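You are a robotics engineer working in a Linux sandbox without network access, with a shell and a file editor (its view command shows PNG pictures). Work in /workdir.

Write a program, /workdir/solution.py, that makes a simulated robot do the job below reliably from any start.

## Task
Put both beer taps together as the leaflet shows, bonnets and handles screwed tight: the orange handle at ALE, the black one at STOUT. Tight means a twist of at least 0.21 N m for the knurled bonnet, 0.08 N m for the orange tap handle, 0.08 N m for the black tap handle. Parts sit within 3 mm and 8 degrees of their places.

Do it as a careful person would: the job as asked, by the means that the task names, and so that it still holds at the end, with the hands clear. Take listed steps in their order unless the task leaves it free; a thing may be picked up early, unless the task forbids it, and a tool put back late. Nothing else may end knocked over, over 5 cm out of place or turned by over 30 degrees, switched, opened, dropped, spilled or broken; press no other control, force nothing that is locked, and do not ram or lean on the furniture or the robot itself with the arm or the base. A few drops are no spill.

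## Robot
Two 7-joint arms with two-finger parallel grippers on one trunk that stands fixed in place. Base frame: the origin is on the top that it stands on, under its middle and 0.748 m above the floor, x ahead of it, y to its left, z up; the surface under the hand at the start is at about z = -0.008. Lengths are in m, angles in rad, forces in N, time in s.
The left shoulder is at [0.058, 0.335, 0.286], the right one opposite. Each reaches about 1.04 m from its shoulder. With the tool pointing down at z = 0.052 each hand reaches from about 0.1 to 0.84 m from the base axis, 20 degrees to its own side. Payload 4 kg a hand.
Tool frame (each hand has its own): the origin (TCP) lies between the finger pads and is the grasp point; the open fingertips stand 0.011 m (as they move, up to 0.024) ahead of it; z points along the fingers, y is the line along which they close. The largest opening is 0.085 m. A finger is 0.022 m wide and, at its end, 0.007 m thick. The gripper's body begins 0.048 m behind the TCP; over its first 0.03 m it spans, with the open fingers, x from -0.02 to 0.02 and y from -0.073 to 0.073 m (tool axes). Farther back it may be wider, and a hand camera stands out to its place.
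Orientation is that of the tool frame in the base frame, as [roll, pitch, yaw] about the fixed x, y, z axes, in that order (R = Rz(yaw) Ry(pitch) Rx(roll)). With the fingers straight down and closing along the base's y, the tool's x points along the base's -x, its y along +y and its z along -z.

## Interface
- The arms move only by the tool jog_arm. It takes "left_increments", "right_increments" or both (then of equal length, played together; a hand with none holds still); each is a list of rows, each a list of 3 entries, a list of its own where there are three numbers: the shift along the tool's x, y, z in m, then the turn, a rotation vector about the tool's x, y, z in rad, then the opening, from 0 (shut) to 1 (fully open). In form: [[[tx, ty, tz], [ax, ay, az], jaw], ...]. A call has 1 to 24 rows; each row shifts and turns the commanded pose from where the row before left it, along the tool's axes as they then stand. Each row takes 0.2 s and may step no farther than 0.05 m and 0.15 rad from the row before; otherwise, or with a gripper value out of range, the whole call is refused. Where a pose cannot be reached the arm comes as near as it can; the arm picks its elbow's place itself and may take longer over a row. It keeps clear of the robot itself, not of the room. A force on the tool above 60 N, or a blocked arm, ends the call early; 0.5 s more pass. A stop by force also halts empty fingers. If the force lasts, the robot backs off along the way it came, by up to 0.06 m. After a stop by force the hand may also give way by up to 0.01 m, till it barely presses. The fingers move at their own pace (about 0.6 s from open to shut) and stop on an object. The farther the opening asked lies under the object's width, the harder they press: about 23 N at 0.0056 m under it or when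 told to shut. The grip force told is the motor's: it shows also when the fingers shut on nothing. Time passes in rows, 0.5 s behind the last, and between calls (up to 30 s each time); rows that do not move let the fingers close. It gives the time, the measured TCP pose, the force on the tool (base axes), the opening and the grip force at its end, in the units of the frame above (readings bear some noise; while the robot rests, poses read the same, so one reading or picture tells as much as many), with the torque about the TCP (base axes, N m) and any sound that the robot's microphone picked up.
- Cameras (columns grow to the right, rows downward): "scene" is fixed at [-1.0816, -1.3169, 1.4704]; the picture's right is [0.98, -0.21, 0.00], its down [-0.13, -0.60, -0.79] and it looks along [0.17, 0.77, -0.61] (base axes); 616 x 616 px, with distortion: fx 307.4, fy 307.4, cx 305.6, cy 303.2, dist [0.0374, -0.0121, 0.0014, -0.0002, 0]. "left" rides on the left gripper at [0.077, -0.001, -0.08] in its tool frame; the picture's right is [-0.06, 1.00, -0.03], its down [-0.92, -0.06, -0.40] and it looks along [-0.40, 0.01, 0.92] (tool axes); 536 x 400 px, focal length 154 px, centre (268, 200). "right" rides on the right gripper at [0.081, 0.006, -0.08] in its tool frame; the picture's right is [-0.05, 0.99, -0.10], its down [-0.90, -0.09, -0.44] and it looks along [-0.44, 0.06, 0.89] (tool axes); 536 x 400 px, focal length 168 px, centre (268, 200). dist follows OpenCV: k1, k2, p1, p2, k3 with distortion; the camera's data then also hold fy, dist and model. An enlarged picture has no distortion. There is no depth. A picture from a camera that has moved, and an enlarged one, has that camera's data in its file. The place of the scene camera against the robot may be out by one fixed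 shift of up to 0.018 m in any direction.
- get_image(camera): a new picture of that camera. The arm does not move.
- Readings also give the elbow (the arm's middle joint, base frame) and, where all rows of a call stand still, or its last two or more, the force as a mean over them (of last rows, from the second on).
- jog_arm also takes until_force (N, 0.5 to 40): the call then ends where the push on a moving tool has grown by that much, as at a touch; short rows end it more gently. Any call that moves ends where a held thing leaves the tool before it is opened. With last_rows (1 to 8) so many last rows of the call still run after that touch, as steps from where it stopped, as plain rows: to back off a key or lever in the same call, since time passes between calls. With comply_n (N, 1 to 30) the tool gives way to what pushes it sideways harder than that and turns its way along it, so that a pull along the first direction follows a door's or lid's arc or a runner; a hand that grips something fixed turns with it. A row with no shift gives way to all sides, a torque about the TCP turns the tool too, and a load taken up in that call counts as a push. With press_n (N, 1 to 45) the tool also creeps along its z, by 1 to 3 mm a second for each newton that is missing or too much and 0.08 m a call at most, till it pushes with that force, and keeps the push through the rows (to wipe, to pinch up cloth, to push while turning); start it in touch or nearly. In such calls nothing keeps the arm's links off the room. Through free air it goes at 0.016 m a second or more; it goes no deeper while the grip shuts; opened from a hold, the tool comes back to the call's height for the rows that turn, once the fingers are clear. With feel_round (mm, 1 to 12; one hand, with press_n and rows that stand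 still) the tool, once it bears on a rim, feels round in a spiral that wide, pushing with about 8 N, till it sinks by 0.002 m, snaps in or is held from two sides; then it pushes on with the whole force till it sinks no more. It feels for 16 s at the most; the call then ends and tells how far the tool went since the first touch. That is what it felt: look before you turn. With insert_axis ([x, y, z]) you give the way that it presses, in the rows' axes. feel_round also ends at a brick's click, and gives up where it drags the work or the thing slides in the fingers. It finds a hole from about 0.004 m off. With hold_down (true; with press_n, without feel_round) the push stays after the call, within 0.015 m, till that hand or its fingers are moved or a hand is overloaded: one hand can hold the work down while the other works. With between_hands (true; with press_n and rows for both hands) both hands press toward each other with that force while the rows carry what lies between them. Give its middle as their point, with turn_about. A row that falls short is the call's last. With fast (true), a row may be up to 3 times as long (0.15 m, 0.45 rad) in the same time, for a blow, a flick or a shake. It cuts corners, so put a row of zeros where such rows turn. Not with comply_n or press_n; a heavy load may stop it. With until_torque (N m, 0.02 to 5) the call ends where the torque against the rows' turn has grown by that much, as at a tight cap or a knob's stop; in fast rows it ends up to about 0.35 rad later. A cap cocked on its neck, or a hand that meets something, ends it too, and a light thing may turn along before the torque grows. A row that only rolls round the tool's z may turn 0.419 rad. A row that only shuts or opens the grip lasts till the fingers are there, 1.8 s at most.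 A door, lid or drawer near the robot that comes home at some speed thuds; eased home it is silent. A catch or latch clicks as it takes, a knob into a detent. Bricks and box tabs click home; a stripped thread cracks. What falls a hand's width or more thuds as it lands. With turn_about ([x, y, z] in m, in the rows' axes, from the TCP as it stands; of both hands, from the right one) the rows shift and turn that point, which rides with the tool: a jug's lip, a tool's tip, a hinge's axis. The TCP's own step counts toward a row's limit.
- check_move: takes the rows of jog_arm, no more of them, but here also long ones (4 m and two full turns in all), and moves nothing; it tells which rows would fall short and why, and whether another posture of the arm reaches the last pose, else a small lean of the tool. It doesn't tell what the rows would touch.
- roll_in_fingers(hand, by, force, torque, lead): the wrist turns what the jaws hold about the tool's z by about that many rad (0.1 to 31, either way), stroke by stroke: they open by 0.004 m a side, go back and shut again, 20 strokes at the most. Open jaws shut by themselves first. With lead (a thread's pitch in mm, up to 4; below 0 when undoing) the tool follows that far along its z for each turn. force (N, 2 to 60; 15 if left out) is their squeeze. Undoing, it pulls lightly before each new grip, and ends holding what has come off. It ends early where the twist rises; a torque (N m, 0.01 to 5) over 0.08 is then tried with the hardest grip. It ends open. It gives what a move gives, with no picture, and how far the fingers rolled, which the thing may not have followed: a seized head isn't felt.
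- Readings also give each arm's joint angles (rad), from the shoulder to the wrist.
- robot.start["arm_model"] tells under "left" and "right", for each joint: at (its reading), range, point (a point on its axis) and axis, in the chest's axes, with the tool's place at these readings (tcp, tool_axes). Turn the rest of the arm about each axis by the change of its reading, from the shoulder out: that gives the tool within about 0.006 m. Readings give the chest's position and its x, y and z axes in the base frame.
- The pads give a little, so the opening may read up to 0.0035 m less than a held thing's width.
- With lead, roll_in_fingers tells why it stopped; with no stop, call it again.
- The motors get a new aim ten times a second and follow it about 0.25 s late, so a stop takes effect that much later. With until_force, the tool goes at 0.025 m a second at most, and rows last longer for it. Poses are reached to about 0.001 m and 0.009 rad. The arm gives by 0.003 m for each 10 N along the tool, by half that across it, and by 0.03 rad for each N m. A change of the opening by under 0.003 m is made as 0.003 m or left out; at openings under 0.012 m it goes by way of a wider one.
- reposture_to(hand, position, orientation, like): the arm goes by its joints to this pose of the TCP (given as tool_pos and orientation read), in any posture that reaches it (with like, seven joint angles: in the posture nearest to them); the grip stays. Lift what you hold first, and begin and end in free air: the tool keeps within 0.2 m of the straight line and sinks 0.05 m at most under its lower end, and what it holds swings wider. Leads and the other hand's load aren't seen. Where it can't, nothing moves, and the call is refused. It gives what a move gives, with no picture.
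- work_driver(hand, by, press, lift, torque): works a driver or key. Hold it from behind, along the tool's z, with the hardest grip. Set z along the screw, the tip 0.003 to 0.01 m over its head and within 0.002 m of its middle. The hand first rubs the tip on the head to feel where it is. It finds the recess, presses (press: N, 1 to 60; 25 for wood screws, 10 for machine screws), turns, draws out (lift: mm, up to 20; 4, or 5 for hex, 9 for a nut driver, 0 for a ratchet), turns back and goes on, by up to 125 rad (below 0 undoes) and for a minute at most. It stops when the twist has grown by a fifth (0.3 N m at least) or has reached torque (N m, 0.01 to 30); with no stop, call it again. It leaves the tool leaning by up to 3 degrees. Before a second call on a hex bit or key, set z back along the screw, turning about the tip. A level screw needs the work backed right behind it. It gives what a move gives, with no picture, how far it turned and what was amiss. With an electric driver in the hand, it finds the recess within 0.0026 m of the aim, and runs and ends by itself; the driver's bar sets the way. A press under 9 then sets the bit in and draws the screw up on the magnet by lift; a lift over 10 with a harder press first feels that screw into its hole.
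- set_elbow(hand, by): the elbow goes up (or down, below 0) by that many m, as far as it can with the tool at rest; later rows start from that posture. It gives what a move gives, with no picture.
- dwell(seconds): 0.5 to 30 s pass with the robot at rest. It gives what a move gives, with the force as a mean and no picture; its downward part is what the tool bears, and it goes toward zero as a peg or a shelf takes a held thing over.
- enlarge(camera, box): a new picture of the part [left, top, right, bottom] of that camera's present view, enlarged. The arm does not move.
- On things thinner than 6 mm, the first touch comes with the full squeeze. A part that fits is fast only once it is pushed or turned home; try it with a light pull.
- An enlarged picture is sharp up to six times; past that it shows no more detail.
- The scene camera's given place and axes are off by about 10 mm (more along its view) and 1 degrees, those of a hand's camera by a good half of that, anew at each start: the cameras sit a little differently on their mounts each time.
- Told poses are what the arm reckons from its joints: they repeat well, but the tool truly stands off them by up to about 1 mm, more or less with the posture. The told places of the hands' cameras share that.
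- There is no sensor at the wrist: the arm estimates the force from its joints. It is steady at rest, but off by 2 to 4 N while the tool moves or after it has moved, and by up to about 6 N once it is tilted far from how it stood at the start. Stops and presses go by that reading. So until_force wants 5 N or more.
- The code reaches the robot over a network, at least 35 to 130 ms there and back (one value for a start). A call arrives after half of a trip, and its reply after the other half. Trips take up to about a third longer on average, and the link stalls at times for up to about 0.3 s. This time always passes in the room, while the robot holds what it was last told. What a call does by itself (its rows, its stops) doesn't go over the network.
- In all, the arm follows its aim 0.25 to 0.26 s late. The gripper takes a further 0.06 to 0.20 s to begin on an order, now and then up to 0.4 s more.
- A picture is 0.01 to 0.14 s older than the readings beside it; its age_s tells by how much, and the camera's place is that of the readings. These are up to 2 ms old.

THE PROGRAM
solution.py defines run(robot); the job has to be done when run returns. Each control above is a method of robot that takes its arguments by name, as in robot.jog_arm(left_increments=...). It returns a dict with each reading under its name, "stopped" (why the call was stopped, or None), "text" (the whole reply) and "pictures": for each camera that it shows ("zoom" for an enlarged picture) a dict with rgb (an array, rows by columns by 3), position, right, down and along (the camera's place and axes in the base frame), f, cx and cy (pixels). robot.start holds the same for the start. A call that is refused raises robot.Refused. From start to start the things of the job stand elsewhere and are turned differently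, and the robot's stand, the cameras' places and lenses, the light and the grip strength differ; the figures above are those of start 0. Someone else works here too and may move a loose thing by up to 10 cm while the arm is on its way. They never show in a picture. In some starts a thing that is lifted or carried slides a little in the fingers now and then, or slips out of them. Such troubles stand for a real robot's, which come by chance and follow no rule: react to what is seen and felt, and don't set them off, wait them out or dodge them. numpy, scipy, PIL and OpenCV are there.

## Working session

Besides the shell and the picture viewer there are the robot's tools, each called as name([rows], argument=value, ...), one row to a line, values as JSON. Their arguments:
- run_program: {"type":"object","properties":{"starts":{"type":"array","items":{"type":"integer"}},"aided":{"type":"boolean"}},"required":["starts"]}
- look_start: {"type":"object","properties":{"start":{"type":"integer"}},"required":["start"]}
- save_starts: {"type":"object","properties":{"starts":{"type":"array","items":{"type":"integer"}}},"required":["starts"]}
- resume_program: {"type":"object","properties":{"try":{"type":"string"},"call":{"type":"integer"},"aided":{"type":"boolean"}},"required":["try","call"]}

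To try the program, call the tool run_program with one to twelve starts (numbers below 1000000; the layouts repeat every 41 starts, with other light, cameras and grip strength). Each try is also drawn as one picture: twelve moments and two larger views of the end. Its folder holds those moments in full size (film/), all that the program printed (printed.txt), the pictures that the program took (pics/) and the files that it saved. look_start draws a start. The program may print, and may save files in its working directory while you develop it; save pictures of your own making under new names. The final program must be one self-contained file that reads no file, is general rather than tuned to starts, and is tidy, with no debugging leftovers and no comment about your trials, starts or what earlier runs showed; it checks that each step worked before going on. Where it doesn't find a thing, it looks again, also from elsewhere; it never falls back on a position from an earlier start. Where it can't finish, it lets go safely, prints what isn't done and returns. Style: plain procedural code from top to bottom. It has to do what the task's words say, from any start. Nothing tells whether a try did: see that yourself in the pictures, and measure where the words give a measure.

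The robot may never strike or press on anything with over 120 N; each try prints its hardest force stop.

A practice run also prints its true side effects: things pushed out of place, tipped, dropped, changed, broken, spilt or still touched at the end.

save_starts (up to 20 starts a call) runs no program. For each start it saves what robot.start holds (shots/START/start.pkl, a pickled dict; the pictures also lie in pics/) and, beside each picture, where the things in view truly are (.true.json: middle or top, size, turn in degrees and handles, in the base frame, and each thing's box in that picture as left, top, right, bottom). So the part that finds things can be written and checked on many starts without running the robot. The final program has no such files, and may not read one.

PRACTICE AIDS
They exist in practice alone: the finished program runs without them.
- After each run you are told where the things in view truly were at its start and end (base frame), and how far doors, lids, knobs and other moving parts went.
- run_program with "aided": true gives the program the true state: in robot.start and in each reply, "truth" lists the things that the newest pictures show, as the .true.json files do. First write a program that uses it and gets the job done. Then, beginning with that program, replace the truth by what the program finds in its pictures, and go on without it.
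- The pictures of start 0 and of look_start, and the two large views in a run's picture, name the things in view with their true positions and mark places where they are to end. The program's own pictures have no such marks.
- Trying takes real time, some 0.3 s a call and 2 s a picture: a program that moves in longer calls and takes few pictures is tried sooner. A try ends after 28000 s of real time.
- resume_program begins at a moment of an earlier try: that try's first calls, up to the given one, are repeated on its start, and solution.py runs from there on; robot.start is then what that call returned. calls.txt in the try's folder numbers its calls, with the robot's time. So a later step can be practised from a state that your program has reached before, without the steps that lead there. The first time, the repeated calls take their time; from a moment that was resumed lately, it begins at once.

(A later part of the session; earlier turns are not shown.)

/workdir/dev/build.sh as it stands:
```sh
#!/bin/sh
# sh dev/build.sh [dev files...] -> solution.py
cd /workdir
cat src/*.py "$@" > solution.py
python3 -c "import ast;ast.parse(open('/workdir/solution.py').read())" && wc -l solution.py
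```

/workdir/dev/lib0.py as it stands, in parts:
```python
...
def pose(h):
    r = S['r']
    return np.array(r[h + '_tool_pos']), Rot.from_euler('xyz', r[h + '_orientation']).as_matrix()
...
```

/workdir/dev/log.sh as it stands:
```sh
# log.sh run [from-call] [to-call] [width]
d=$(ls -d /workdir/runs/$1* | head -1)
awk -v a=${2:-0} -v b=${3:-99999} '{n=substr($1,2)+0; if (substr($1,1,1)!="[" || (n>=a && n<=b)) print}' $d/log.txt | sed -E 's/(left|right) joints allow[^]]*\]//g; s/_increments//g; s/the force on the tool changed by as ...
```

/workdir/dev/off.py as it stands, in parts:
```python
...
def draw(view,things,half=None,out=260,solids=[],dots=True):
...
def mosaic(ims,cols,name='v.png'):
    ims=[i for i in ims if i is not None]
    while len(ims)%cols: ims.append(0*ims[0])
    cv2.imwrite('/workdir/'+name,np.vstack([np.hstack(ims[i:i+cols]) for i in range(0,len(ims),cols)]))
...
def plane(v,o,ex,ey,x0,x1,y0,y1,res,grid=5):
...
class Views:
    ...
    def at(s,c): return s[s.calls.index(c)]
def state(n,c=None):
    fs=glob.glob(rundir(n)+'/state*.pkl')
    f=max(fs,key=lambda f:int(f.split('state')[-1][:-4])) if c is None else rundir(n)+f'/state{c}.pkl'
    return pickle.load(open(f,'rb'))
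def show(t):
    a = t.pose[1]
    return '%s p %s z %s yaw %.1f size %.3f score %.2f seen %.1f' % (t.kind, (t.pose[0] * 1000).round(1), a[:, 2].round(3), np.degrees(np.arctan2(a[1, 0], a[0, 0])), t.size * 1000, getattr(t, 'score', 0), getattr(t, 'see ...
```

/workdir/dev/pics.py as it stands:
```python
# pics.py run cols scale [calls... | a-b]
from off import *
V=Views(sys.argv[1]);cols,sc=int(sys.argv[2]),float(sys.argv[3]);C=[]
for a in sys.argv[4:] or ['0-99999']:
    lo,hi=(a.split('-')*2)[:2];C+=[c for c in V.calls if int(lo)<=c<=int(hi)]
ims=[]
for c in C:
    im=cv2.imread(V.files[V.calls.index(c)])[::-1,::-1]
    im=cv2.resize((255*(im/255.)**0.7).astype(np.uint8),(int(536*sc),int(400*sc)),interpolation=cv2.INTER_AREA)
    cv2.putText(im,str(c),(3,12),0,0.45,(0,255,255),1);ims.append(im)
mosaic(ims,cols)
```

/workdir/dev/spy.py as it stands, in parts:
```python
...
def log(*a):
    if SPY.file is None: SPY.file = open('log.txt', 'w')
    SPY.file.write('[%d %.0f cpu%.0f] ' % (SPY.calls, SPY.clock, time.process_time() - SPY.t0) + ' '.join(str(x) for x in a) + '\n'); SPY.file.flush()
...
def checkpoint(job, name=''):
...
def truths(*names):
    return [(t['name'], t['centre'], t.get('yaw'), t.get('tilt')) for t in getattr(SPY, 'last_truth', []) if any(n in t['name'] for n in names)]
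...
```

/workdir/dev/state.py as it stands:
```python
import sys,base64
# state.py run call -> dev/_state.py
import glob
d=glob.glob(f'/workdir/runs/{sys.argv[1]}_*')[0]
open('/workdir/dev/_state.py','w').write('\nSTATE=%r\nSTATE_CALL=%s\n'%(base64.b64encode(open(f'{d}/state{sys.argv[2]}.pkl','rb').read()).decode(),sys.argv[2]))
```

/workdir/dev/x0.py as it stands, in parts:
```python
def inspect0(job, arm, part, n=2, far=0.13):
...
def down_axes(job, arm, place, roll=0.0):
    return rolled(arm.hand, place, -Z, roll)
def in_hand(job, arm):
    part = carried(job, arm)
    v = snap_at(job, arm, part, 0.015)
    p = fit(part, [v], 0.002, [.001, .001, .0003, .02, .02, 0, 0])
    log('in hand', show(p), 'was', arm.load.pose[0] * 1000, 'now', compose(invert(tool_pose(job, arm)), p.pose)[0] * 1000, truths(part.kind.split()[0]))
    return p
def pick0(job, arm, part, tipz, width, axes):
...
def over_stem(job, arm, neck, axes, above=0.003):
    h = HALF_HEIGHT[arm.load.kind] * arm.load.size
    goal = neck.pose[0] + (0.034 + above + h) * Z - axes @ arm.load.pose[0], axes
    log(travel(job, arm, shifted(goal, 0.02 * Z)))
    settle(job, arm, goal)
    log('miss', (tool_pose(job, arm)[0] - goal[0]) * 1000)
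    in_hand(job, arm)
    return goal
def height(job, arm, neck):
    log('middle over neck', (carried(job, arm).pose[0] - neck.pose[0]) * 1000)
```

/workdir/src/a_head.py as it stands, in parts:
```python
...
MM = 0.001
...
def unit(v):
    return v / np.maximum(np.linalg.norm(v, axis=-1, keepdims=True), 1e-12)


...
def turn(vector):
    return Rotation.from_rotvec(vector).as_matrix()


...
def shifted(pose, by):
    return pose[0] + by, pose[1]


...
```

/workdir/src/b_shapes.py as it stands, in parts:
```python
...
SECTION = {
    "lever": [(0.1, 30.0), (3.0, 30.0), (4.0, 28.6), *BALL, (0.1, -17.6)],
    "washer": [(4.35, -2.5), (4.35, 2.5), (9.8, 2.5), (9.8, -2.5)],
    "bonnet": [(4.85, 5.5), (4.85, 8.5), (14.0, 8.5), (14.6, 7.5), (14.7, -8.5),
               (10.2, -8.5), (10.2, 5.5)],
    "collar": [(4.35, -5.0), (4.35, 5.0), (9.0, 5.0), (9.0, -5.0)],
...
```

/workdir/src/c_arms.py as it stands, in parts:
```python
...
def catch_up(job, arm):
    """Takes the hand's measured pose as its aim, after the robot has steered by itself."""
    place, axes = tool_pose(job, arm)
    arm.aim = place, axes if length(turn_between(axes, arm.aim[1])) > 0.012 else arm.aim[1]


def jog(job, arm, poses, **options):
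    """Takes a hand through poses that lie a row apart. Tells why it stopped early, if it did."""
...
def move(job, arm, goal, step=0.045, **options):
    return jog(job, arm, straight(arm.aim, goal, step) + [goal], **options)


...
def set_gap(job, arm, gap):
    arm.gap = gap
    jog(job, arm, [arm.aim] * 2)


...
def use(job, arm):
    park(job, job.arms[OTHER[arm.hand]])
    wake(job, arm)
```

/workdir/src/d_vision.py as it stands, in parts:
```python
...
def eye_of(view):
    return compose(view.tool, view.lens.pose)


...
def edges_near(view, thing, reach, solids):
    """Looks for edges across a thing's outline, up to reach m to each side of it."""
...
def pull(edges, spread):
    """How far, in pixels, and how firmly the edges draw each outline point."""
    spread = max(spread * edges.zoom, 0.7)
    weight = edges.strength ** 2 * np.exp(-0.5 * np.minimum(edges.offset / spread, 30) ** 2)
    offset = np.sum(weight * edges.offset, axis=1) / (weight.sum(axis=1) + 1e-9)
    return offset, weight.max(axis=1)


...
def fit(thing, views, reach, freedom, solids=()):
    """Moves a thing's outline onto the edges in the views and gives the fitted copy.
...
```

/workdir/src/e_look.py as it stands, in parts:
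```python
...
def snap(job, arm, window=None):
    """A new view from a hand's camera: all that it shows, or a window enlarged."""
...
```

```bash
cd /workdir; sh dev/log.sh 014 0 9999 420 | grep -v "^left\|^chest"
```

```text
[154 308 cpu0]   . roll_in_fingers {'hand': 'right', 'by': 31, 'force': 20, 'torque': 0.3, 'lead': 2} p [0.254, -0.1145, 0.101] F [-0.3, 2.3, 0.4] M [-0.26, -0.05, -0.12] gap 0.0444 0.1 | fingers rolled: 1.414 strokes: 4 stopped: the twist at the wrist rose to the torque asked for
[154 308 cpu0] clock: 307.8
right_tool_pos: [0.254, -0.1145, 0.101]
right_orientation: [-3.136, -0.007, -2.594]
right_wrist_force: [-0.3, 2.3, 0.4]
right_mean force: [-0.24, 2.35, 0.44]
right_moment: [-0.26, -0.05, -0.12]
right_finger_gap: 0.0444
right_gripper_force: 0.1
right_joint angles: [1.721, 0.585, 1.243, 2.32, -0.808, 0.801, -2.499]
right_elbow: [0.034, -0.094, 0.6331]
fingers rolled: 1.414
strokes: 4
stopped: the twist at the wrist rose to the torque asked for {'stopped': 'the twist at the wrist rose to the torque asked for', 'clock': 307.8, 'fingers rolled': 1.414, 'strokes': 4, 'pictures': {}}
[154 308 cpu0] middle over neck [ 0.4181 -0.4043 -0.2476]
[155 308 cpu0] in hand bonnet p [ 253.5 -114.8   81.2] z [-0.009 -0.017  1.   ] yaw 134.2 size 0.996 score 0.47 seen 1.0 was [-0.168   0.0175 20.1676] now [ 0.4107  0.0798 19.7988] [('knurled bonnet', [0.254, -0.115, 0.082], 140.0, 0), ('knurled bonnet', [0.151, -0.272, 0.0], -36.0, 0)]
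[156 322 cpu0]   . roll_in_fingers {'hand': 'right', 'by': 31, 'force': 20, 'torque': 0.3, 'lead': 2} p [0.2543, -0.1139, 0.1017] F [0.5, 0.4, 1.4] M [-0.02, 0.15, 0.07] gap 0.0444 0.0 | fingers rolled: 0.541 strokes: 2 stopped: the twist at the wrist rose to the torque asked for
[156 322 cpu0] clock: 322.3
right_tool_pos: [0.2543, -0.1139, 0.1017]
right_orientation: [3.14, -0.004, -2.117]
right_wrist_force: [0.5, 0.4, 1.4]
right_mean force: [0.45, 0.44, 1.48]
right_moment: [-0.02, 0.15, 0.07]
right_finger_gap: 0.0444
right_gripper_force: 0.0
right_joint angles: [1.649, 0.504, 1.105, 2.321, -0.717, 0.717, -2.133]
right_elbow: [0.053, -0.1221, 0.6511]
fingers rolled: 0.541
strokes: 2
stopped: the twist at the wrist rose to the torque asked for {'stopped': 'the twist at the wrist rose to the torque asked for', 'clock': 322.3, 'fingers rolled': 0.541, 'strokes': 2, 'pictures': {}}
[156 322 cpu0] middle over neck [0.6486 0.3635 0.4524]
[157 322 cpu0] in hand bonnet p [ 253.4 -115.2   81.7] z [-0.003 -0.011  1.   ] yaw 161.5 size 0.996 score 0.55 seen 1.0 was [-0.168   0.0175 20.1676] now [ 1.5199  0.1026 20.0182] [('knurled bonnet', [0.254, -0.115, 0.082], 139.0, 0), ('knurled bonnet', [0.151, -0.272, 0.0], -36.0, 0)]
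[157 322 cpu0] CHECKPOINT 157 
[159 325 cpu0]   . jog_arm {'right': 7} p [0.2543, -0.1138, 0.1016] F [-0.4, 0.3, 0.1] M [0.04, -0.16, 0.02] gap 0.0405 0.2 | 
[159 325 cpu0] roll 2.143
[160 326 cpu0]   . jog_arm {'right': 2} p [0.2543, -0.1138, 0.1016] F [-0.5, 0.4, 0.4] M [0.05, -0.15, 0.02] gap 0.0291 23.0 | 
[161 327 cpu0]   . jog_arm {'right': 3} p [0.2544, -0.1138, 0.1016] F [0.5, 1.5, -0.2] M [-0.18, -0.08, 0.28] gap 0.0297 22.6 | 
[162 328 cpu0]   . jog_arm {'right': 3} p [0.2544, -0.1137, 0.1016] F [1.0, 0.9, 1.5] M [-0.01, 0.02, 0.28] gap 0.0297 23.2 | 
[163 330 cpu0]   . jog_arm {'right': 3} p [0.2545, -0.1137, 0.1016] F [0.3, 0.7, 1.9] M [0.03, 0.02, 0.11] gap 0.0297 22.9 | 
[164 331 cpu0]   . jog_arm {'right': 3} p [0.2545, -0.1137, 0.1016] F [-0.5, -0.3, 2.0] M [0.15, -0.1, 0.15] gap 0.0297 23.4 | 
[165 332 cpu0]   . jog_arm {'right': 3} p [0.2545, -0.1138, 0.1016] F [0.0, -0.5, 1.9] M [0.13, -0.1, 0.03] gap 0.0297 22.2 | 
[166 333 cpu0]   . jog_arm {'right': 3} p [0.2546, -0.1137, 0.1016] F [0.6, 0.5, 1.2] M [0.1, 0.0, 0.07] gap 0.03 23.0 | 
[167 335 cpu0]   . jog_arm {'right': 3} p [0.2547, -0.1137, 0.1016] F [-0.1, 1.9, 1.4] M [-0.22, -0.18, 0.13] gap 0.03 22.1 | 
[168 336 cpu0]   . jog_arm {'right': 3} p [0.2547, -0.1137, 0.1016] F [-0.6, 1.5, 0.6] M [-0.1, -0.17, 0.21] gap 0.03 23.2 | 
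[169 337 cpu0]   . jog_arm {'right': 3} p [0.2548, -0.1137, 0.1016] F [-0.6, 1.4, 1.7] M [-0.08, -0.12, 0.1] gap 0.0297 22.5 | 
[170 338 cpu0]   . jog_arm {'right': 3} p [0.2548, -0.1138, 0.1016] F [-0.1, 1.2, 0.2] M [-0.01, -0.1, 0.06] gap 0.0297 23.1 | 
[171 340 cpu0]   . jog_arm {'right': 3} p [0.2548, -0.1138, 0.1016] F [-1.3, 0.5, 0.2] M [0.1, -0.22, -0.01] gap 0.0297 22.9 | 
[172 341 cpu0]   . jog_arm {'right': 3} p [0.2548, -0.1139, 0.1016] F [0.0, -0.4, 0.1] M [0.21, -0.13, 0.09] gap 0.0297 22.8 | 
[173 341 cpu0] in hand bonnet p [ 253.3 -114.9   81.3] z [-0.015 -0.008  1.   ] yaw 141.2 size 0.996 score 0.54 seen 1.0 was [-0.168   0.0175 20.1676] now [ 1.7433  0.0623 20.262 ] [('knurled bonnet', [0.254, -0.115, 0.082], 137.0, 0), ('knurled bonnet', [0.151, -0.272, 0.0], -36.0, 0)]
[173 341 cpu0] CHECKPOINT 173 end
```

```bash
cd /workdir; cat > dev/e4.py <<'E'
def yawlog(job, arm, what='bonnet'):
    snap(job, arm, [200, 120, 334, 220])
    log('   TRUTH', [t for t in truths(what) if t[1][2] > 0.05], 'tool yaw %.1f' % np.degrees(job.reading[arm.hand + '_orientation'][2]))
def test(job):
    arm = job.arms['right']; size = 0.996 * MM
    neck = arm.necks[1]
    arm.gap = 0.04
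    a = arm.aim
    for i in (1, 2, 3, 4, 3, 2, 1, 0):
        jog(job, arm, [(a[0], a[1] @ turn(0.03 * i * Z))] * 3)
    for tq in (0.4, 0.5, 0.7, 1.0, 2.0):
        job.reading = job.robot.roll_in_fingers(hand='right', by=3, force=60, torque=tq, lead=2)
        catch_up(job, arm)
        yawlog(job, arm)
    set_gap(job, arm, 0)
    a = arm.aim
    for i in range(12):
        jog(job, arm, [(a[0], a[1] @ turn(-0.04 * (i + 1) * Z))] * 3)
        if i % 2: yawlog(job, arm)
E
python3 dev/state.py 014 157; sh dev/build.sh dev/spy.py dev/_state.py dev/x0.py dev/e4.py
```

```text
917 solution.py
```

resume_program(try="014_start0", call=157, aided=true)

```text
start 0: the program ran to its end; ended at 488 s after 37 calls; force stops 0; side effects: tap bonnet is still touched; tap lever is still touched; picture: runs/015_start0/film.png
truly, at the start (base frame, m): tap lever middle [0.409, 0.261, 0.029], turned 68.0 degrees; bearing washer middle [0.357, 0.292, 0.02], turned -117.0 degrees; brass collar middle [0.294, 0.327, -0.003], turned 1.0 degrees; tap lever middle [0.374, -0.293, 0.029], turned 78.0 degrees; bearing washer middle [0.317, -0.271, 0.02], turned -116.0 degrees; brass collar middle [0.344, -0.057, -0.003], turned -145.0 degrees; knurled bonnet middle [0.185, 0.22, 0.0], turned -23.0 degrees; orange tap handle middle [0.503, -0.368, 0.004], turned -4.0 degrees; black tap handle middle [0.444, 0.143, 0.004], turned -170.0 degrees; tap leaflet middle [0.571, -0.06, 0.126], turned -97.0 degrees; drying board middle [0.364, 0.23, 0.007], turned -112.0 degrees; drying board middle [0.335, -0.331, 0.007], turned -102.0 degrees
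truly, at the end (base frame, m): tap lever middle [0.409, 0.261, 0.029], turned 68.0 degrees; brass collar middle [0.294, 0.327, -0.003], turned 1.0 degrees; tap lever middle [0.254, -0.115, 0.085], turned 89.0 degrees; knurled bonnet middle [0.254, -0.115, 0.082], turned 132.0 degrees; orange tap handle middle [0.503, -0.368, 0.004], turned -4.0 degrees; black tap handle middle [0.444, 0.143, 0.004], turned -170.0 degrees; drying board middle [0.335, -0.331, 0.007], turned -102.0 degrees; tap leaflet middle [0.571, -0.06, 0.126], turned -97.0 degrees; drying board middle [0.364, 0.23, 0.007], turned -112.0 degrees
```

```bash
cd /workdir; sh dev/log.sh 015 0 9999 420 | grep -v "^left\|^chest"
```

```text
[158 324 cpu0]   . jog_arm {'right': 3} p [0.2542, -0.1142, 0.1016] F [1.4, -0.2, 2.4] M [0.1, 0.24, 0.02] gap 0.0405 0.1 | 
[159 325 cpu0]   . jog_arm {'right': 3} p [0.2543, -0.1142, 0.1017] F [0.2, -0.2, 0.9] M [0.13, -0.02, 0.02] gap 0.0405 0.1 | 
[160 326 cpu0]   . jog_arm {'right': 3} p [0.2544, -0.1142, 0.1017] F [-0.4, -0.7, 0.2] M [0.21, -0.13, -0.05] gap 0.0405 0.0 | 
[161 327 cpu0]   . jog_arm {'right': 3} p [0.2545, -0.1141, 0.1018] F [-0.1, -0.7, 0.7] M [0.18, -0.05, -0.01] gap 0.0405 0.0 | 
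[162 329 cpu0]   . jog_arm {'right': 3} p [0.2545, -0.1142, 0.1017] F [-0.4, 0.1, 2.4] M [0.03, -0.05, 0.0] gap 0.0405 0.1 | 
[163 330 cpu0]   . jog_arm {'right': 3} p [0.2545, -0.1142, 0.1016] F [0.4, 0.6, 2.7] M [-0.02, 0.07, -0.07] gap 0.0405 0.1 | 
[164 331 cpu0]   . jog_arm {'right': 3} p [0.2545, -0.1141, 0.1016] F [-0.3, 0.9, 2.0] M [-0.03, -0.08, 0.0] gap 0.0405 0.0 | 
[165 332 cpu0]   . jog_arm {'right': 3} p [0.2544, -0.1141, 0.1015] F [-1.7, -1.3, 2.3] M [0.29, -0.22, -0.02] gap 0.0405 0.0 | 
[166 354 cpu0]   . roll_in_fingers {'hand': 'right', 'by': 3, 'force': 60, 'torque': 0.4, 'lead': 2} p [0.2549, -0.1145, 0.1022] F [1.5, 0.1, -0.1] M [0.04, 0.3, 0.0] gap 0.0447 0.1 | fingers rolled: 3.002 strokes: 2
[167 354 cpu0]    TRUTH [('knurled bonnet', [0.254, -0.115, 0.082], 137.0, 0)] tool yaw -172.6
[168 385 cpu0]   . roll_in_fingers {'hand': 'right', 'by': 3, 'force': 60, 'torque': 0.5, 'lead': 2} p [0.2542, -0.1147, 0.104] F [0.9, 0.7, 1.0] M [-0.05, 0.1, -0.08] gap 0.0447 0.2 | fingers rolled: 3.002 strokes: 3
[169 385 cpu0]    TRUTH [('knurled bonnet', [0.254, -0.115, 0.082], 135.0, 0)] tool yaw -164.8
[170 414 cpu0]   . roll_in_fingers {'hand': 'right', 'by': 3, 'force': 60, 'torque': 0.7, 'lead': 2} p [0.2538, -0.1145, 0.1061] F [0.5, 0.0, 0.1] M [0.08, 0.02, -0.05] gap 0.0444 0.1 | fingers rolled: 3.002 strokes: 3
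[171 414 cpu0]    TRUTH [('knurled bonnet', [0.254, -0.115, 0.082], 134.0, 0)] tool yaw -155.9
[172 440 cpu0]   . roll_in_fingers {'hand': 'right', 'by': 3, 'force': 60, 'torque': 1.0, 'lead': 2} p [0.2539, -0.1147, 0.1099] F [-1.2, 0.5, 2.5] M [0.0, -0.28, -0.14] gap 0.0441 0.1 | fingers rolled: 3.002 strokes: 3
[173 440 cpu0]    TRUTH [('knurled bonnet', [0.254, -0.115, 0.082], 133.0, 0)] tool yaw -147.5
[174 470 cpu0]   . roll_in_fingers {'hand': 'right', 'by': 3, 'force': 60, 'torque': 2.0, 'lead': 2} p [0.2547, -0.1141, 0.1143] F [1.2, 2.6, 1.8] M [-0.08, 0.01, -0.09] gap 0.0075 22.8 | fingers rolled: 2.967 strokes: 2 stopped: the grip shut on nothing
[175 470 cpu0]    TRUTH [('knurled bonnet', [0.254, -0.115, 0.082], 132.0, 0)] tool yaw -137.4
[176 472 cpu0]   . jog_arm {'right': 2} p [0.2547, -0.1141, 0.1143] F [1.1, 2.4, 1.8] M [-0.1, 0.01, -0.09] gap 0.0075 22.5 | 
[177 473 cpu0]   . jog_arm {'right': 3} p [0.2547, -0.114, 0.1143] F [-1.0, 3.1, 0.7] M [-0.2, -0.19, -0.11] gap 0.0075 23.0 | 
[178 474 cpu0]   . jog_arm {'right': 3} p [0.2547, -0.1142, 0.1143] F [-0.2, 1.6, 0.8] M [0.02, -0.05, -0.15] gap 0.0075 22.7 | 
[179 474 cpu0]    TRUTH [('knurled bonnet', [0.254, -0.115, 0.082], 132.0, 0)] tool yaw -133.1
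[180 476 cpu0]   . jog_arm {'right': 3} p [0.2546, -0.1141, 0.1143] F [-0.4, 0.8, 1.5] M [-0.01, -0.12, -0.18] gap 0.0075 22.4 | 
[181 477 cpu0]   . jog_arm {'right': 3} p [0.2545, -0.114, 0.1143] F [0.6, 2.0, 1.1] M [-0.08, 0.08, -0.19] gap 0.0081 22.6 | 
[182 477 cpu0]    TRUTH [('knurled bonnet', [0.254, -0.115, 0.082], 132.0, 0)] tool yaw -128.4
[183 478 cpu0]   . jog_arm {'right': 3} p [0.2544, -0.114, 0.1143] F [-0.2, 0.7, 1.3] M [0.03, -0.13, -0.24] gap 0.0081 22.9 | 
[184 480 cpu0]   . jog_arm {'right': 3} p [0.2543, -0.1142, 0.1143] F [0.1, 3.4, 0.2] M [0.05, -0.13, -0.16] gap 0.0081 22.9 | 
[185 480 cpu0]    TRUTH [('knurled bonnet', [0.254, -0.115, 0.082], 132.0, 0)] tool yaw -123.6
[186 481 cpu0]   . jog_arm {'right': 3} p [0.2543, -0.1141, 0.1143] F [-0.4, -0.5, -0.8] M [0.2, -0.04, -0.16] gap 0.0081 23.1 | 
[187 482 cpu0]   . jog_arm {'right': 3} p [0.2543, -0.114, 0.1143] F [-0.6, 1.4, -0.4] M [0.07, -0.04, -0.09] gap 0.0081 23.2 | 
[188 482 cpu0]    TRUTH [('knurled bonnet', [0.254, -0.115, 0.082], 132.0, 0)] tool yaw -119.1
[189 484 cpu0]   . jog_arm {'right': 3} p [0.2542, -0.114, 0.1143] F [-1.4, 0.6, -1.1] M [0.06, -0.19, -0.14] gap 0.0081 23.1 | 
[190 485 cpu0]   . jog_arm {'right': 3} p [0.2548, -0.114, 0.1143] F [-1.3, 1.0, 0.2] M [0.08, 0.01, -0.09] gap 0.0081 22.9 | 
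[191 485 cpu1]    TRUTH [('knurled bonnet', [0.254, -0.115, 0.082], 132.0, 0)] tool yaw -114.6
[192 486 cpu1]   . jog_arm {'right': 3} p [0.2547, -0.1144, 0.1143] F [-1.1, 0.1, -0.4] M [0.19, 0.02, -0.09] gap 0.0081 22.5 | 
[193 488 cpu1]   . jog_arm {'right': 3} p [0.2546, -0.1143, 0.1143] F [-0.2, 0.4, -0.5] M [0.06, 0.08, -0.07] gap 0.0075 23.3 | 
[194 488 cpu1]    TRUTH [('knurled bonnet', [0.254, -0.115, 0.082], 132.0, 0)] tool yaw -110.2
[194 488 cpu1] CHECKPOINT 194 end
```

```bash
cd /workdir
cat > dev/e5.py <<'E'
def yawlog(job, arm, what='bonnet'):
    snap(job, arm, [200, 120, 334, 220])
    log('   TRUTH', [t for t in truths(what) if t[1][2] > 0.05], 'tool yaw %.1f' % np.degrees(job.reading[arm.hand + '_orientation'][2]))
def test(job):
    arm = job.arms['right']; size = 0.996 * MM
    left = job.arms['left']
    left.lens.pose = LEFT_POSE
    neck = arm.necks[1]
    set_gap(job, arm, 0)
    for sign, tq in ((-1, .1), (-1, .15), (-1, .2), (-1, .25), (-1, .25), (1, .1), (1, .15), (1, .2), (1, .25), (1, .3), (1, .35)):
        a = arm.aim
        log('torque', sign, tq, jog(job, arm, [(a[0], a[1] @ turn(sign * 0.02 * (i + 1) * Z)) for i in range(20)], until_torque=tq))
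        set_gap(job, arm, 0.036)
        yawlog(job, arm)
        set_gap(job, arm, 0)
    arm.load = None
    set_gap(job, arm, 0.04)
    move(job, arm, shifted(arm.aim, 0.07 * Z))
    part = Record(kind='collar', pose=(np.array([0.294, 0.327, -0.003]), np.eye(3)), size=size)
    use(job, left)
    inspect0(job, left, part)
    pick0(job, left, part, -0.0035, 0.018, down_axes(job, left, part.pose[0], 0))
    goal = over_stem(job, left, neck, down_axes(job, left, neck.pose[0], 0.0))
    log(move(job, left, shifted(goal, -0.04 * Z), 0.003, until_force=7))
    height(job, left, neck); in_hand(job, left)
    left.load = None
    set_gap(job, left, 0.035)
    move(job, left, shifted(left.aim, 0.07 * Z))
    yawlog(job, left, 'collar')
    checkpoint(job)
    part = Record(kind='black handle', pose=(np.array([0.444, 0.143, 0.004]), turn(np.radians(-170) * Z) @ turn(np.radians(-88) * X)), size=size)
    inspect0(job, left, part, far=0.17)
E
cat >> dev/q.py <<'E'
open('/workdir/dev/_left.py','w').write('LEFT_POSE=(np.array(%r),np.array(%r))\n'%(lens.pose[0].tolist(),lens.pose[1].tolist()))
E
python3 dev/q.py >/dev/null; sh dev/build.sh dev/spy.py dev/_state.py dev/_left.py dev/x0.py dev/e5.py
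```

```text
931 solution.py
```

resume_program(try="014_start0", call=157, aided=true)

```text
start 0: the program ran to its end; ended at 422 s after 78 calls; force stops 0; side effects: none; picture: runs/016_start0/film.png
truly, at the start (base frame, m): tap lever middle [0.409, 0.261, 0.029], turned 68.0 degrees; bearing washer middle [0.357, 0.292, 0.02], turned -117.0 degrees; brass collar middle [0.294, 0.327, -0.003], turned 1.0 degrees; tap lever middle [0.374, -0.293, 0.029], turned 78.0 degrees; bearing washer middle [0.317, -0.271, 0.02], turned -116.0 degrees; brass collar middle [0.344, -0.057, -0.003], turned -145.0 degrees; knurled bonnet middle [0.185, 0.22, 0.0], turned -23.0 degrees; orange tap handle middle [0.503, -0.368, 0.004], turned -4.0 degrees; black tap handle middle [0.444, 0.143, 0.004], turned -170.0 degrees; tap leaflet middle [0.571, -0.06, 0.126], turned -97.0 degrees; drying board middle [0.364, 0.23, 0.007], turned -112.0 degrees; drying board middle [0.335, -0.331, 0.007], turned -102.0 degrees
truly, at the end (base frame, m): orange tap handle middle [0.503, -0.368, 0.004], turned -4.0 degrees; black tap handle middle [0.444, 0.143, 0.004], turned -170.0 degrees; drying board middle [0.364, 0.23, 0.007], turned -112.0 degrees; tap leaflet middle [0.571, -0.06, 0.126], turned -97.0 degrees
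```

```bash
cd /workdir; sh dev/log.sh 016 0 9999 250 | grep -v "jog_arm {'[a-z]*': [0-9]*} " | grep -v "\] torque"; python3 dev/pics.py 16 4 0.6 204-999
```

```text
[159 326 cpu0]   . jog_arm {'right': 20, 'until_torque': 0.1} p [0.254, -0.1143, 0.1017] F [0.8, 0.1, 1.9] M [0.02, 0.04, 0.17] gap 0.0288 22.6 |  stopped in row 5 (right hand): the torque grew by the amount asked; the commanded pose is now the measu
[161 327 cpu0]    TRUTH [('knurled bonnet', [0.254, -0.115, 0.082], 139.0, 0)] tool yaw -117.9
[163 330 cpu0]   . jog_arm {'right': 20, 'until_torque': 0.15} p [0.254, -0.1143, 0.1016] F [1.2, 0.2, 1.8] M [0.07, 0.1, 0.04] gap 0.0288 22.6 |  stopped in row 3 (right hand): the torque grew by the amount asked; the commanded pose is now the measu
[165 331 cpu0]    TRUTH [('knurled bonnet', [0.254, -0.115, 0.082], 139.0, 0)] tool yaw -116.8
[167 334 cpu0]   . jog_arm {'right': 20, 'until_torque': 0.2} p [0.254, -0.1144, 0.1016] F [0.7, 0.8, 3.4] M [0.01, 0.03, -0.01] gap 0.0288 23.1 |  stopped in row 3 (right hand): the torque grew by the amount asked; the commanded pose is now the meas
[169 335 cpu0]    TRUTH [('knurled bonnet', [0.254, -0.115, 0.082], 139.0, 0)] tool yaw -116.0
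[171 338 cpu0]   . jog_arm {'right': 20, 'until_torque': 0.25} p [0.254, -0.1144, 0.1015] F [1.4, -1.4, 2.2] M [0.36, 0.22, -0.08] gap 0.0291 22.6 |  stopped in row 3 (right hand): the torque grew by the amount asked; the commanded pose is now the me
[173 339 cpu0]    TRUTH [('knurled bonnet', [0.254, -0.115, 0.082], 140.0, 0)] tool yaw -113.9
[175 342 cpu0]   . jog_arm {'right': 20, 'until_torque': 0.25} p [0.254, -0.1143, 0.1015] F [0.6, 0.8, 2.1] M [0.02, 0.07, -0.02] gap 0.0291 22.7 |  stopped in row 3 (right hand): the torque grew by the amount asked; the commanded pose is now the mea
[177 343 cpu0]    TRUTH [('knurled bonnet', [0.254, -0.115, 0.082], 140.0, 0)] tool yaw -113.4
[179 345 cpu0]   . jog_arm {'right': 20, 'until_torque': 0.1} p [0.254, -0.1142, 0.1015] F [0.4, 1.1, 2.8] M [0.02, 0.09, -0.24] gap 0.0288 23.1 |  stopped in row 2 (right hand): the torque grew by the amount asked; the commanded pose is now the meas
[181 347 cpu0]    TRUTH [('knurled bonnet', [0.254, -0.115, 0.082], 140.0, 0)] tool yaw -113.6
[183 349 cpu0]   . jog_arm {'right': 20, 'until_torque': 0.15} p [0.2541, -0.1141, 0.1016] F [-1.1, 1.5, 1.4] M [-0.11, -0.19, -0.13] gap 0.0288 22.8 |  stopped in row 2 (right hand): the torque grew by the amount asked; the commanded pose is now the
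[185 350 cpu0]    TRUTH [('knurled bonnet', [0.254, -0.115, 0.082], 140.0, 0)] tool yaw -114.3
[187 353 cpu0]   . jog_arm {'right': 20, 'until_torque': 0.2} p [0.2541, -0.114, 0.1015] F [-0.9, 1.2, 0.7] M [-0.07, -0.14, -0.1] gap 0.0288 22.8 |  stopped in row 3 (right hand): the torque grew by the amount asked; the commanded pose is now the me
[189 354 cpu0]    TRUTH [('knurled bonnet', [0.254, -0.115, 0.082], 140.0, 0)] tool yaw -115.4
[191 357 cpu0]   . jog_arm {'right': 20, 'until_torque': 0.25} p [0.2542, -0.1139, 0.1015] F [-1.3, 0.4, 1.1] M [0.09, -0.18, -0.07] gap 0.0288 23.0 |  stopped in row 3 (right hand): the torque grew by the amount asked; the commanded pose is now the 
[193 358 cpu0]    TRUTH [('knurled bonnet', [0.254, -0.115, 0.082], 140.0, 0)] tool yaw -115.9
[195 361 cpu0]   . jog_arm {'right': 20, 'until_torque': 0.3} p [0.2542, -0.1139, 0.1015] F [-0.5, 0.6, 2.2] M [0.05, -0.1, -0.06] gap 0.0291 23.0 |  stopped in row 3 (right hand): the torque grew by the amount asked; the commanded pose is now the me
[197 362 cpu0]    TRUTH [('knurled bonnet', [0.254, -0.115, 0.082], 140.0, 0)] tool yaw -116.8
[199 366 cpu0]   . jog_arm {'right': 20, 'until_torque': 0.35} p [0.2542, -0.1139, 0.1015] F [-0.4, 0.2, 2.0] M [0.17, 0.08, 0.06] gap 0.0291 22.3 |  stopped in row 5 (right hand): the torque grew by the amount asked; the commanded pose is now the me
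[201 367 cpu1]    TRUTH [('knurled bonnet', [0.254, -0.115, 0.082], 139.0, 0)] tool yaw -120.6
[207 382 cpu1]   . reposture_to {'hand': 'right', 'position': [0.47, -0.33, 0.8], 'like': [0.0, -0.364, 0.0, 1.319, -0.0, 0.814, -0.0], 'orientation': [3.142, -1.373, 0.0]} p [0.4698, -0.3301, 0.8003] F [2.1, -0.6, 5.0] M [0.24, 0.69, 0.23] gap 0.040
[208 384 cpu1]   . reposture_to {'hand': 'left', 'position': [0.33, 0.25, 0.4], 'like': [0.288, -0.078, -0.0, 1.635, 0.0, 1.584, 0.0], 'orientation': [3.142, 0.0, -0.288]} p [0.3294, 0.2497, 0.3998] F [0.8, 0.4, -0.2] M [0.01, 0.19, -0.05] gap 0.0852
[214 392 cpu1] True collar p [294.1 327.1  -3.7] z [ 0.002 -0.007  1.   ] yaw -0.0 size 0.996 score 0.84 seen 2.0 [('brass collar', [0.294, 0.327, -0.003], 1.0, 0), ('brass collar', [0.344, -0.057, -0.003], -145.0, 0)]
[216 396 cpu1] travel True
[220 401 cpu1] in hand collar p [294.1 326.8  36. ] z [-0.005  0.001  1.   ] yaw -0.0 size 0.996 score 0.72 seen 1.0 was [ 0.1202  0.1317 20.6916] now [ 0.3841 -0.1779 20.4488] [('brass collar', [0.294, 0.327, 0.036], 1.0, 0), ('brass collar', [0.344
[222 407 cpu1] True
[223 408 cpu1] miss [-0.0271  0.1002 -0.0512]
[224 408 cpu1] in hand collar p [ 253.8 -113.6  123.2] z [ 0.004 -0.015  1.   ] yaw 114.5 size 0.996 score 0.69 seen 1.0 was [ 0.1202  0.1317 20.6916] now [-0.1933 -0.1456 20.5407] [('brass collar', [0.254, -0.113, 0.123], 115.0, 0), ('brass collar',
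[225 411 cpu1]   . jog_arm {'left': 15, 'until_force': 7} p [0.2536, -0.1144, 0.1267] F [-0.2, -0.2, 1.0] M [-0.02, -0.06, 0.03] gap 0.018 23.3 |  stopped in row 9 (left hand): TOUCH
[225 411 cpu1] stopped in row 9 (left hand): TOUCH
[225 411 cpu1] middle over neck [-0.1216 -0.3297 24.9284]
[226 411 cpu1] in hand collar p [ 253.5 -114.2  106.3] z [ 0.001 -0.007  1.   ] yaw 114.5 size 0.996 score 0.63 seen 1.0 was [ 0.1202  0.1317 20.6916] now [-0.1753  0.0272 20.3822] [('brass collar', [0.254, -0.114, 0.106], 115.0, 0), ('brass collar',
[229 413 cpu1]    TRUTH [('brass collar', [0.253, -0.116, 0.095], 112.0, 0)] tool yaw -66.4
[229 413 cpu1] CHECKPOINT 229 
[235 422 cpu2] True black handle p [444.5 142.5   3.5] z [ 0.143 -0.989  0.031] yaw -171.8 size 0.996 score 0.24 seen 2.0 [('black tap handle', [0.444, 0.143, 0.004], -170.0, 88)]
[235 422 cpu2] CHECKPOINT 235 end
```

View /workdir/v.png

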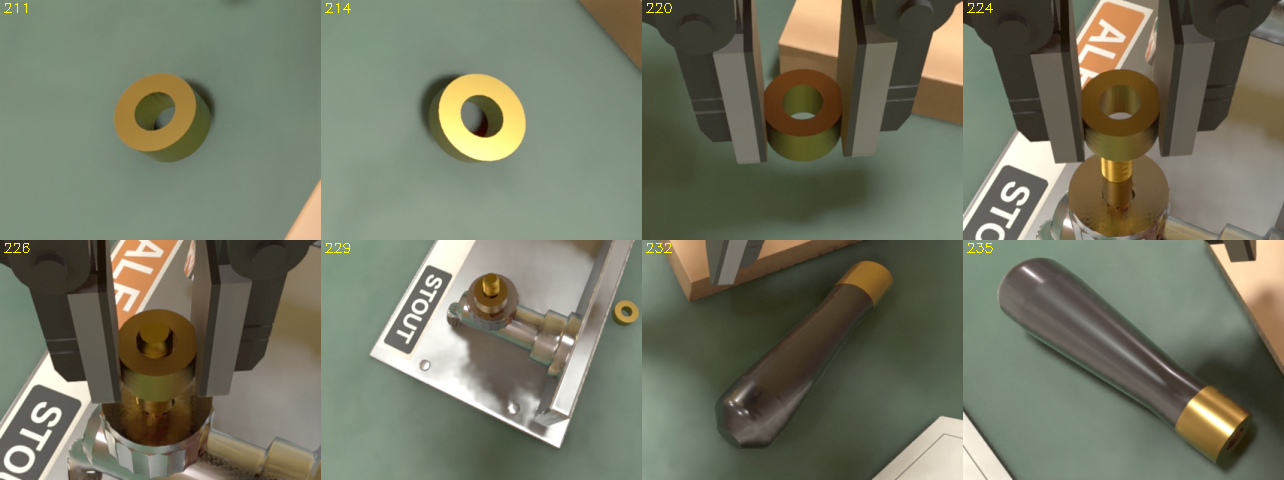

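```bash
cd /workdir; cat > dev/q.py <<'E'
from off import *
V=Views(16);views=[V.at(232),V.at(235)]
p=Record(kind='black handle', pose=(np.array([0.444, 0.143, 0.004]), turn(np.radians(10) * Z) @ turn(np.radians(-88) * X)), size=0.996*MM)
p=fit(p,views,0.004,[.003,.003,.003,.05,.05,.05,0]);print(show(p))
ims=[draw(v,[p],out=500) for v in views]
mosaic(ims,2)
rows=[]
for v in views:
    e=eye_of(v)[0];ax=p.pose[1][:,2];side=unit(np.cross(ax,e-p.pose[0]))
    rows.append(plane(v,p.pose[0],ax*.996,side*.996,-62.5,62.5,-17,17,0.125))
cv2.imwrite('v.png',np.vstack([np.hstack(ims)]+rows))
E
python3 dev/q.py
```

```text
black handle p [443.5 143.1   2.9] z [-0.15   0.987  0.063] yaw 8.7 size 0.996 score 0.28 seen 2.0
```

View /workdir/v.png

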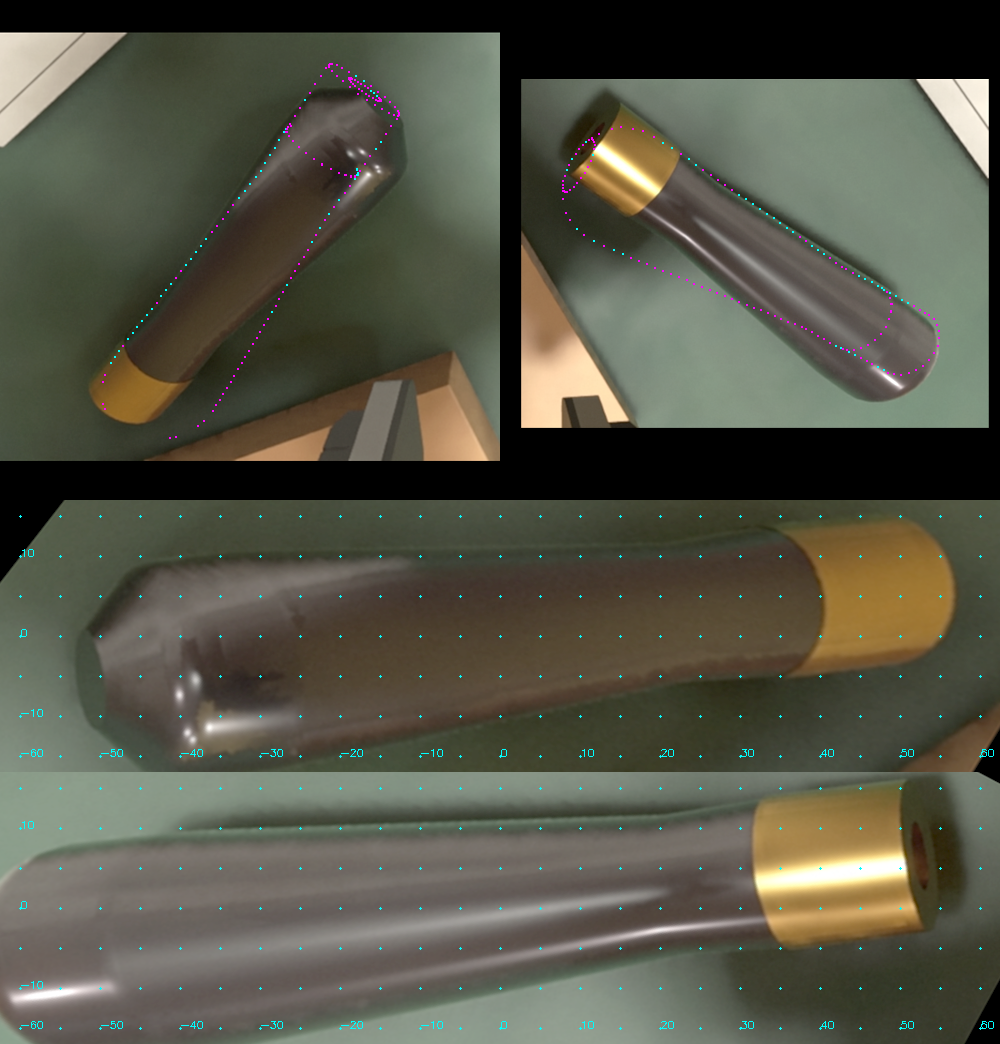

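```bash
cd /workdir; sed -i 's/np.radians(10) \* Z/np.radians(-170) * Z/; s/p=fit(p,views,0.004,\[.003,.003,.003,.05,.05,.05,0\])/p=max([fit(Record(**{**vars(p),"pose":(p.pose[0],turn(a*Z)@p.pose[1])}),views,0.006,[.003,.003,.003,.05,.05,.05,0]) for a in (-.12,0,.12)],key=lambda p:p.score)/' dev/q.py; python3 dev/q.py
```

```text
black handle p [444.  142.7   4.2] z [ 0.035 -0.999  0.034] yaw -178.0 size 0.996 score 0.62 seen 2.0
```

View /workdir/v.png

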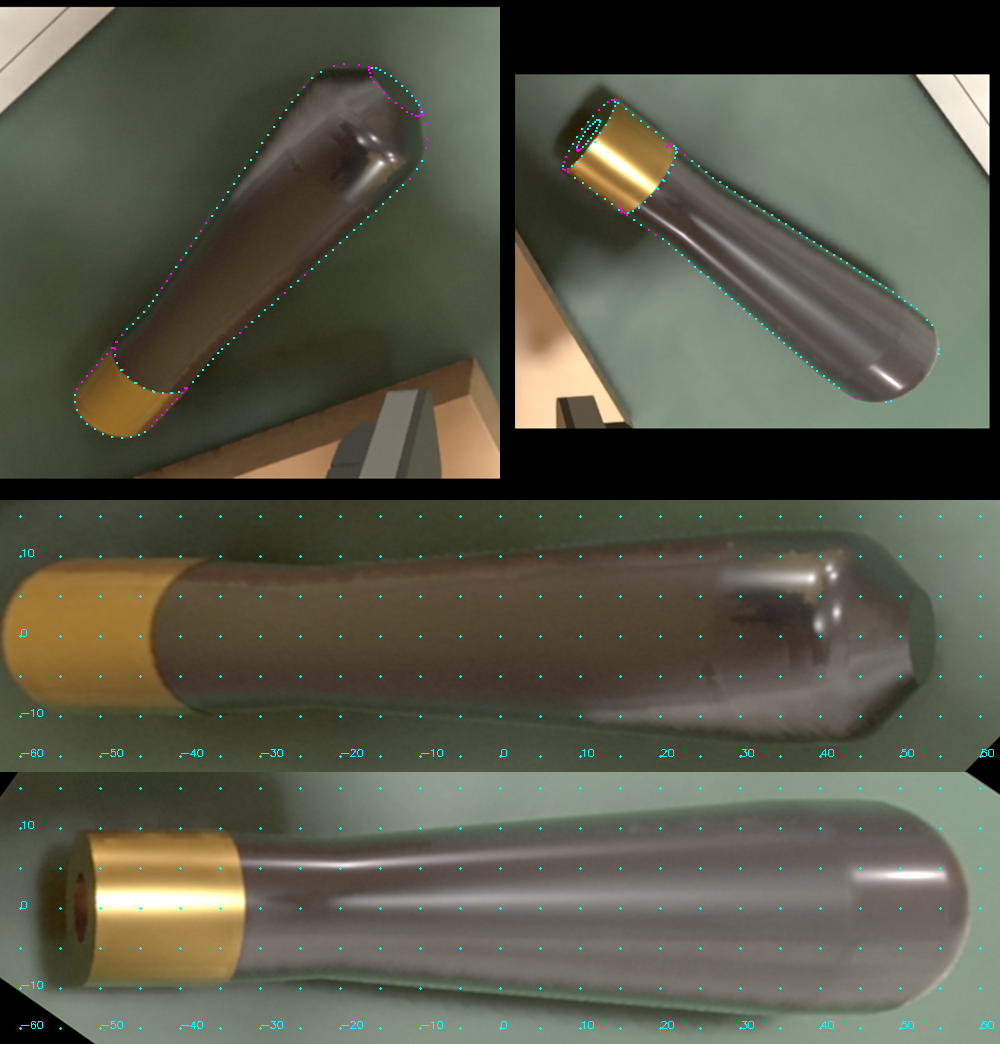

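```bash
cd /workdir; cat > dev/tune.py <<'E'
from off import *
def sc(p,views):
    return np.mean([np.sqrt(pull(edges_near(v,p,0.0006,[]),0.2*MM)[1]).mean() for v in views])
def tune(kind,make,x,items,fr):
    x=np.array(x,float)
    for it in range(5):
        SECTION[kind]=make(*x)
        items=[(fit(p,vs,0.001,fr),vs) for p,vs in items]
        for k in range(len(x)):
            best=[]
            for d in (-1.5,-.8,-.4,-.2,-.1,0,.1,.2,.4,.8,1.5):
                y=x.copy();y[k]+=d;SECTION[kind]=make(*y)
                best.append((np.mean([sc(p,vs) for p,vs in items]),d))
            x[k]+=max(best)[1]
        print(kind,x.round(2),round(max(best)[0],3))
    for p,vs in items: print(show(p))
V=Views(16);views=[V.at(232),V.at(235)];fr=[.003,.003,.003,.05,.05,.05,0];S=.996*MM
p=Record(kind='black handle', pose=(np.array([0.444, 0.1427, 0.0042]), turn(np.radians(-178) * Z) @ turn(np.radians(-88) * X)), size=S)
tune(p.kind,lambda a,b,c,d,e,f,g,h,i:[(0.1,52.5),(a,52.5),(b,c),(d,e),(f,g),(h+.05,i),(h,i-.02),(h,-52.5),(4.1,-52.5)],[6.2,13.3,42,13,30,8.6,-22,9.25,-35],[(p,views)],fr)
fr=[.003,.003,.003,0,0,0,0];I=np.eye(3)
p=Record(kind='collar',pose=(np.array([.2941,.3271,-.0035]),I),size=S)
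tune(p.kind,lambda a,b,h:[(a,-h),(a,5),(b,5),(b,-h)],[4.35,9,5],[(p,[V.at(211),V.at(214)])],fr)
V=Views(12)
p=Record(kind='washer',pose=(np.array([.3168,-.2713,.0195]),I),size=S)
tune(p.kind,lambda a,b,h:[(a,-h),(a,2.5),(b,2.5),(b,-h)],[4.35,9.8,2.5],[(p,[V.at(104),V.at(107)])],fr)
p=Record(kind='bonnet',pose=(np.array([.1504,-.2726,.0004]),I),size=S);p2=Record(kind='bonnet',pose=(np.array([.1845,.2204,.0]),I),size=S)
tune(p.kind,lambda a,b,c,d:[(a,5.5),(a,8.5),(b,8.5),(c,d),(c,-8.5),(10.2,-8.5),(10.2,5.5)],[4.85,14,14.7,7.5],[(p,[V.at(132),V.at(135)]),(p2,[V.at(138),V.at(141)])],fr)
V=Views(11)
p=Record(kind='lever',pose=(np.array([.3734,-.2933,.0279]),I),size=S);p2=Record(kind='lever',pose=(np.array([.3731,-.2933,.0679]),I),size=S)
tune(p.kind,lambda a,b,c,r,z:[(0.1,30),(a,30),(b,c),*[(r*np.sin(t),z+r*np.cos(t)) for t in np.linspace(np.arcsin(min(b/r,1)),2.6,7)],(0.1,z-r)],[3,4,28.6,6.6,-11],[(p,[V.at(65),V.at(68)]),(p2,[V.at(77)])],fr)
E
python3 dev/tune.py
```

```text
black handle [  7.7   13.3   42.8   13.1   30.     8.7  -23.5    9.35 -35.1 ] 0.584
black handle [  7.5   13.3   42.6   13.1   29.8    8.6  -23.9    9.45 -35.1 ] 0.588
black handle [  6.    11.8   42.4   13.1   29.9    8.6  -24.1    9.45 -35.2 ] 0.607
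black handle [  6.    11.8   42.4   13.1   30.     8.6  -24.2    9.45 -35.2 ] 0.624
black handle [  6.1   11.6   42.4   13.1   30.1    8.6  -24.2    9.45 -35.2 ] 0.621
black handle p [444.  142.6   3.9] z [ 0.037 -0.999  0.035] yaw -177.9 size 0.996 score 0.63 seen 2.0
collar [4.45 9.1  4.8 ] 0.892
collar [4.45 9.1  4.7 ] 0.899
collar [4.45 9.1  4.7 ] 0.899
collar [4.45 9.1  4.7 ] 0.899
collar [4.45 9.1  4.7 ] 0.899
collar p [294.2 327.1  -3.7] z [-0.  0.  1.] yaw 0.0 size 0.996 score 0.87 seen 2.0
washer [4.45 9.9  2.3 ] 0.895
washer [4.45 9.9  2.3 ] 0.893
washer [4.45 9.9  2.3 ] 0.894
washer [4.45 9.9  2.3 ] 0.893
washer [4.45 9.9  2.3 ] 0.894
washer p [ 316.8 -271.3   19.5] z [0. 0. 1.] yaw -0.0 size 0.996 score 0.87 seen 2.0
bonnet [ 4.85 14.2  14.8   6.  ] 0.706
bonnet [ 4.85 14.2  14.7   6.2 ] 0.728
bonnet [ 4.85 14.2  14.8   6.2 ] 0.728
bonnet [ 4.85 14.2  14.8   6.2 ] 0.729
bonnet [ 4.85 14.2  14.7   6.2 ] 0.729
bonnet p [ 150.5 -272.6    0.2] z [-0.  0.  1.] yaw -0.0 size 0.996 score 0.75 seen 2.0
bonnet p [184.5 220.5  -0.6] z [-0.  0.  1.] yaw -0.0 size 0.996 score 0.68 seen 2.0
lever [  3.    3.8  28.6   6.7 -11.8] 0.527
lever [  3.    3.8  28.7   6.8 -11.6] 0.529
lever [  3.    3.8  28.7   6.8 -11.5] 0.529
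lever [  3.    3.8  28.7   6.8 -11.5] 0.527
lever [  3.    3.8  28.7   6.8 -11.5] 0.527
lever p [ 373.5 -293.4   28.1] z [ 0. -0.  1.] yaw -0.0 size 0.996 score 0.57 seen 2.0
lever p [ 373.  -293.3   68.1] z [0. 0. 1.] yaw 0.0 size 0.996 score 0.46 seen 0.8
```

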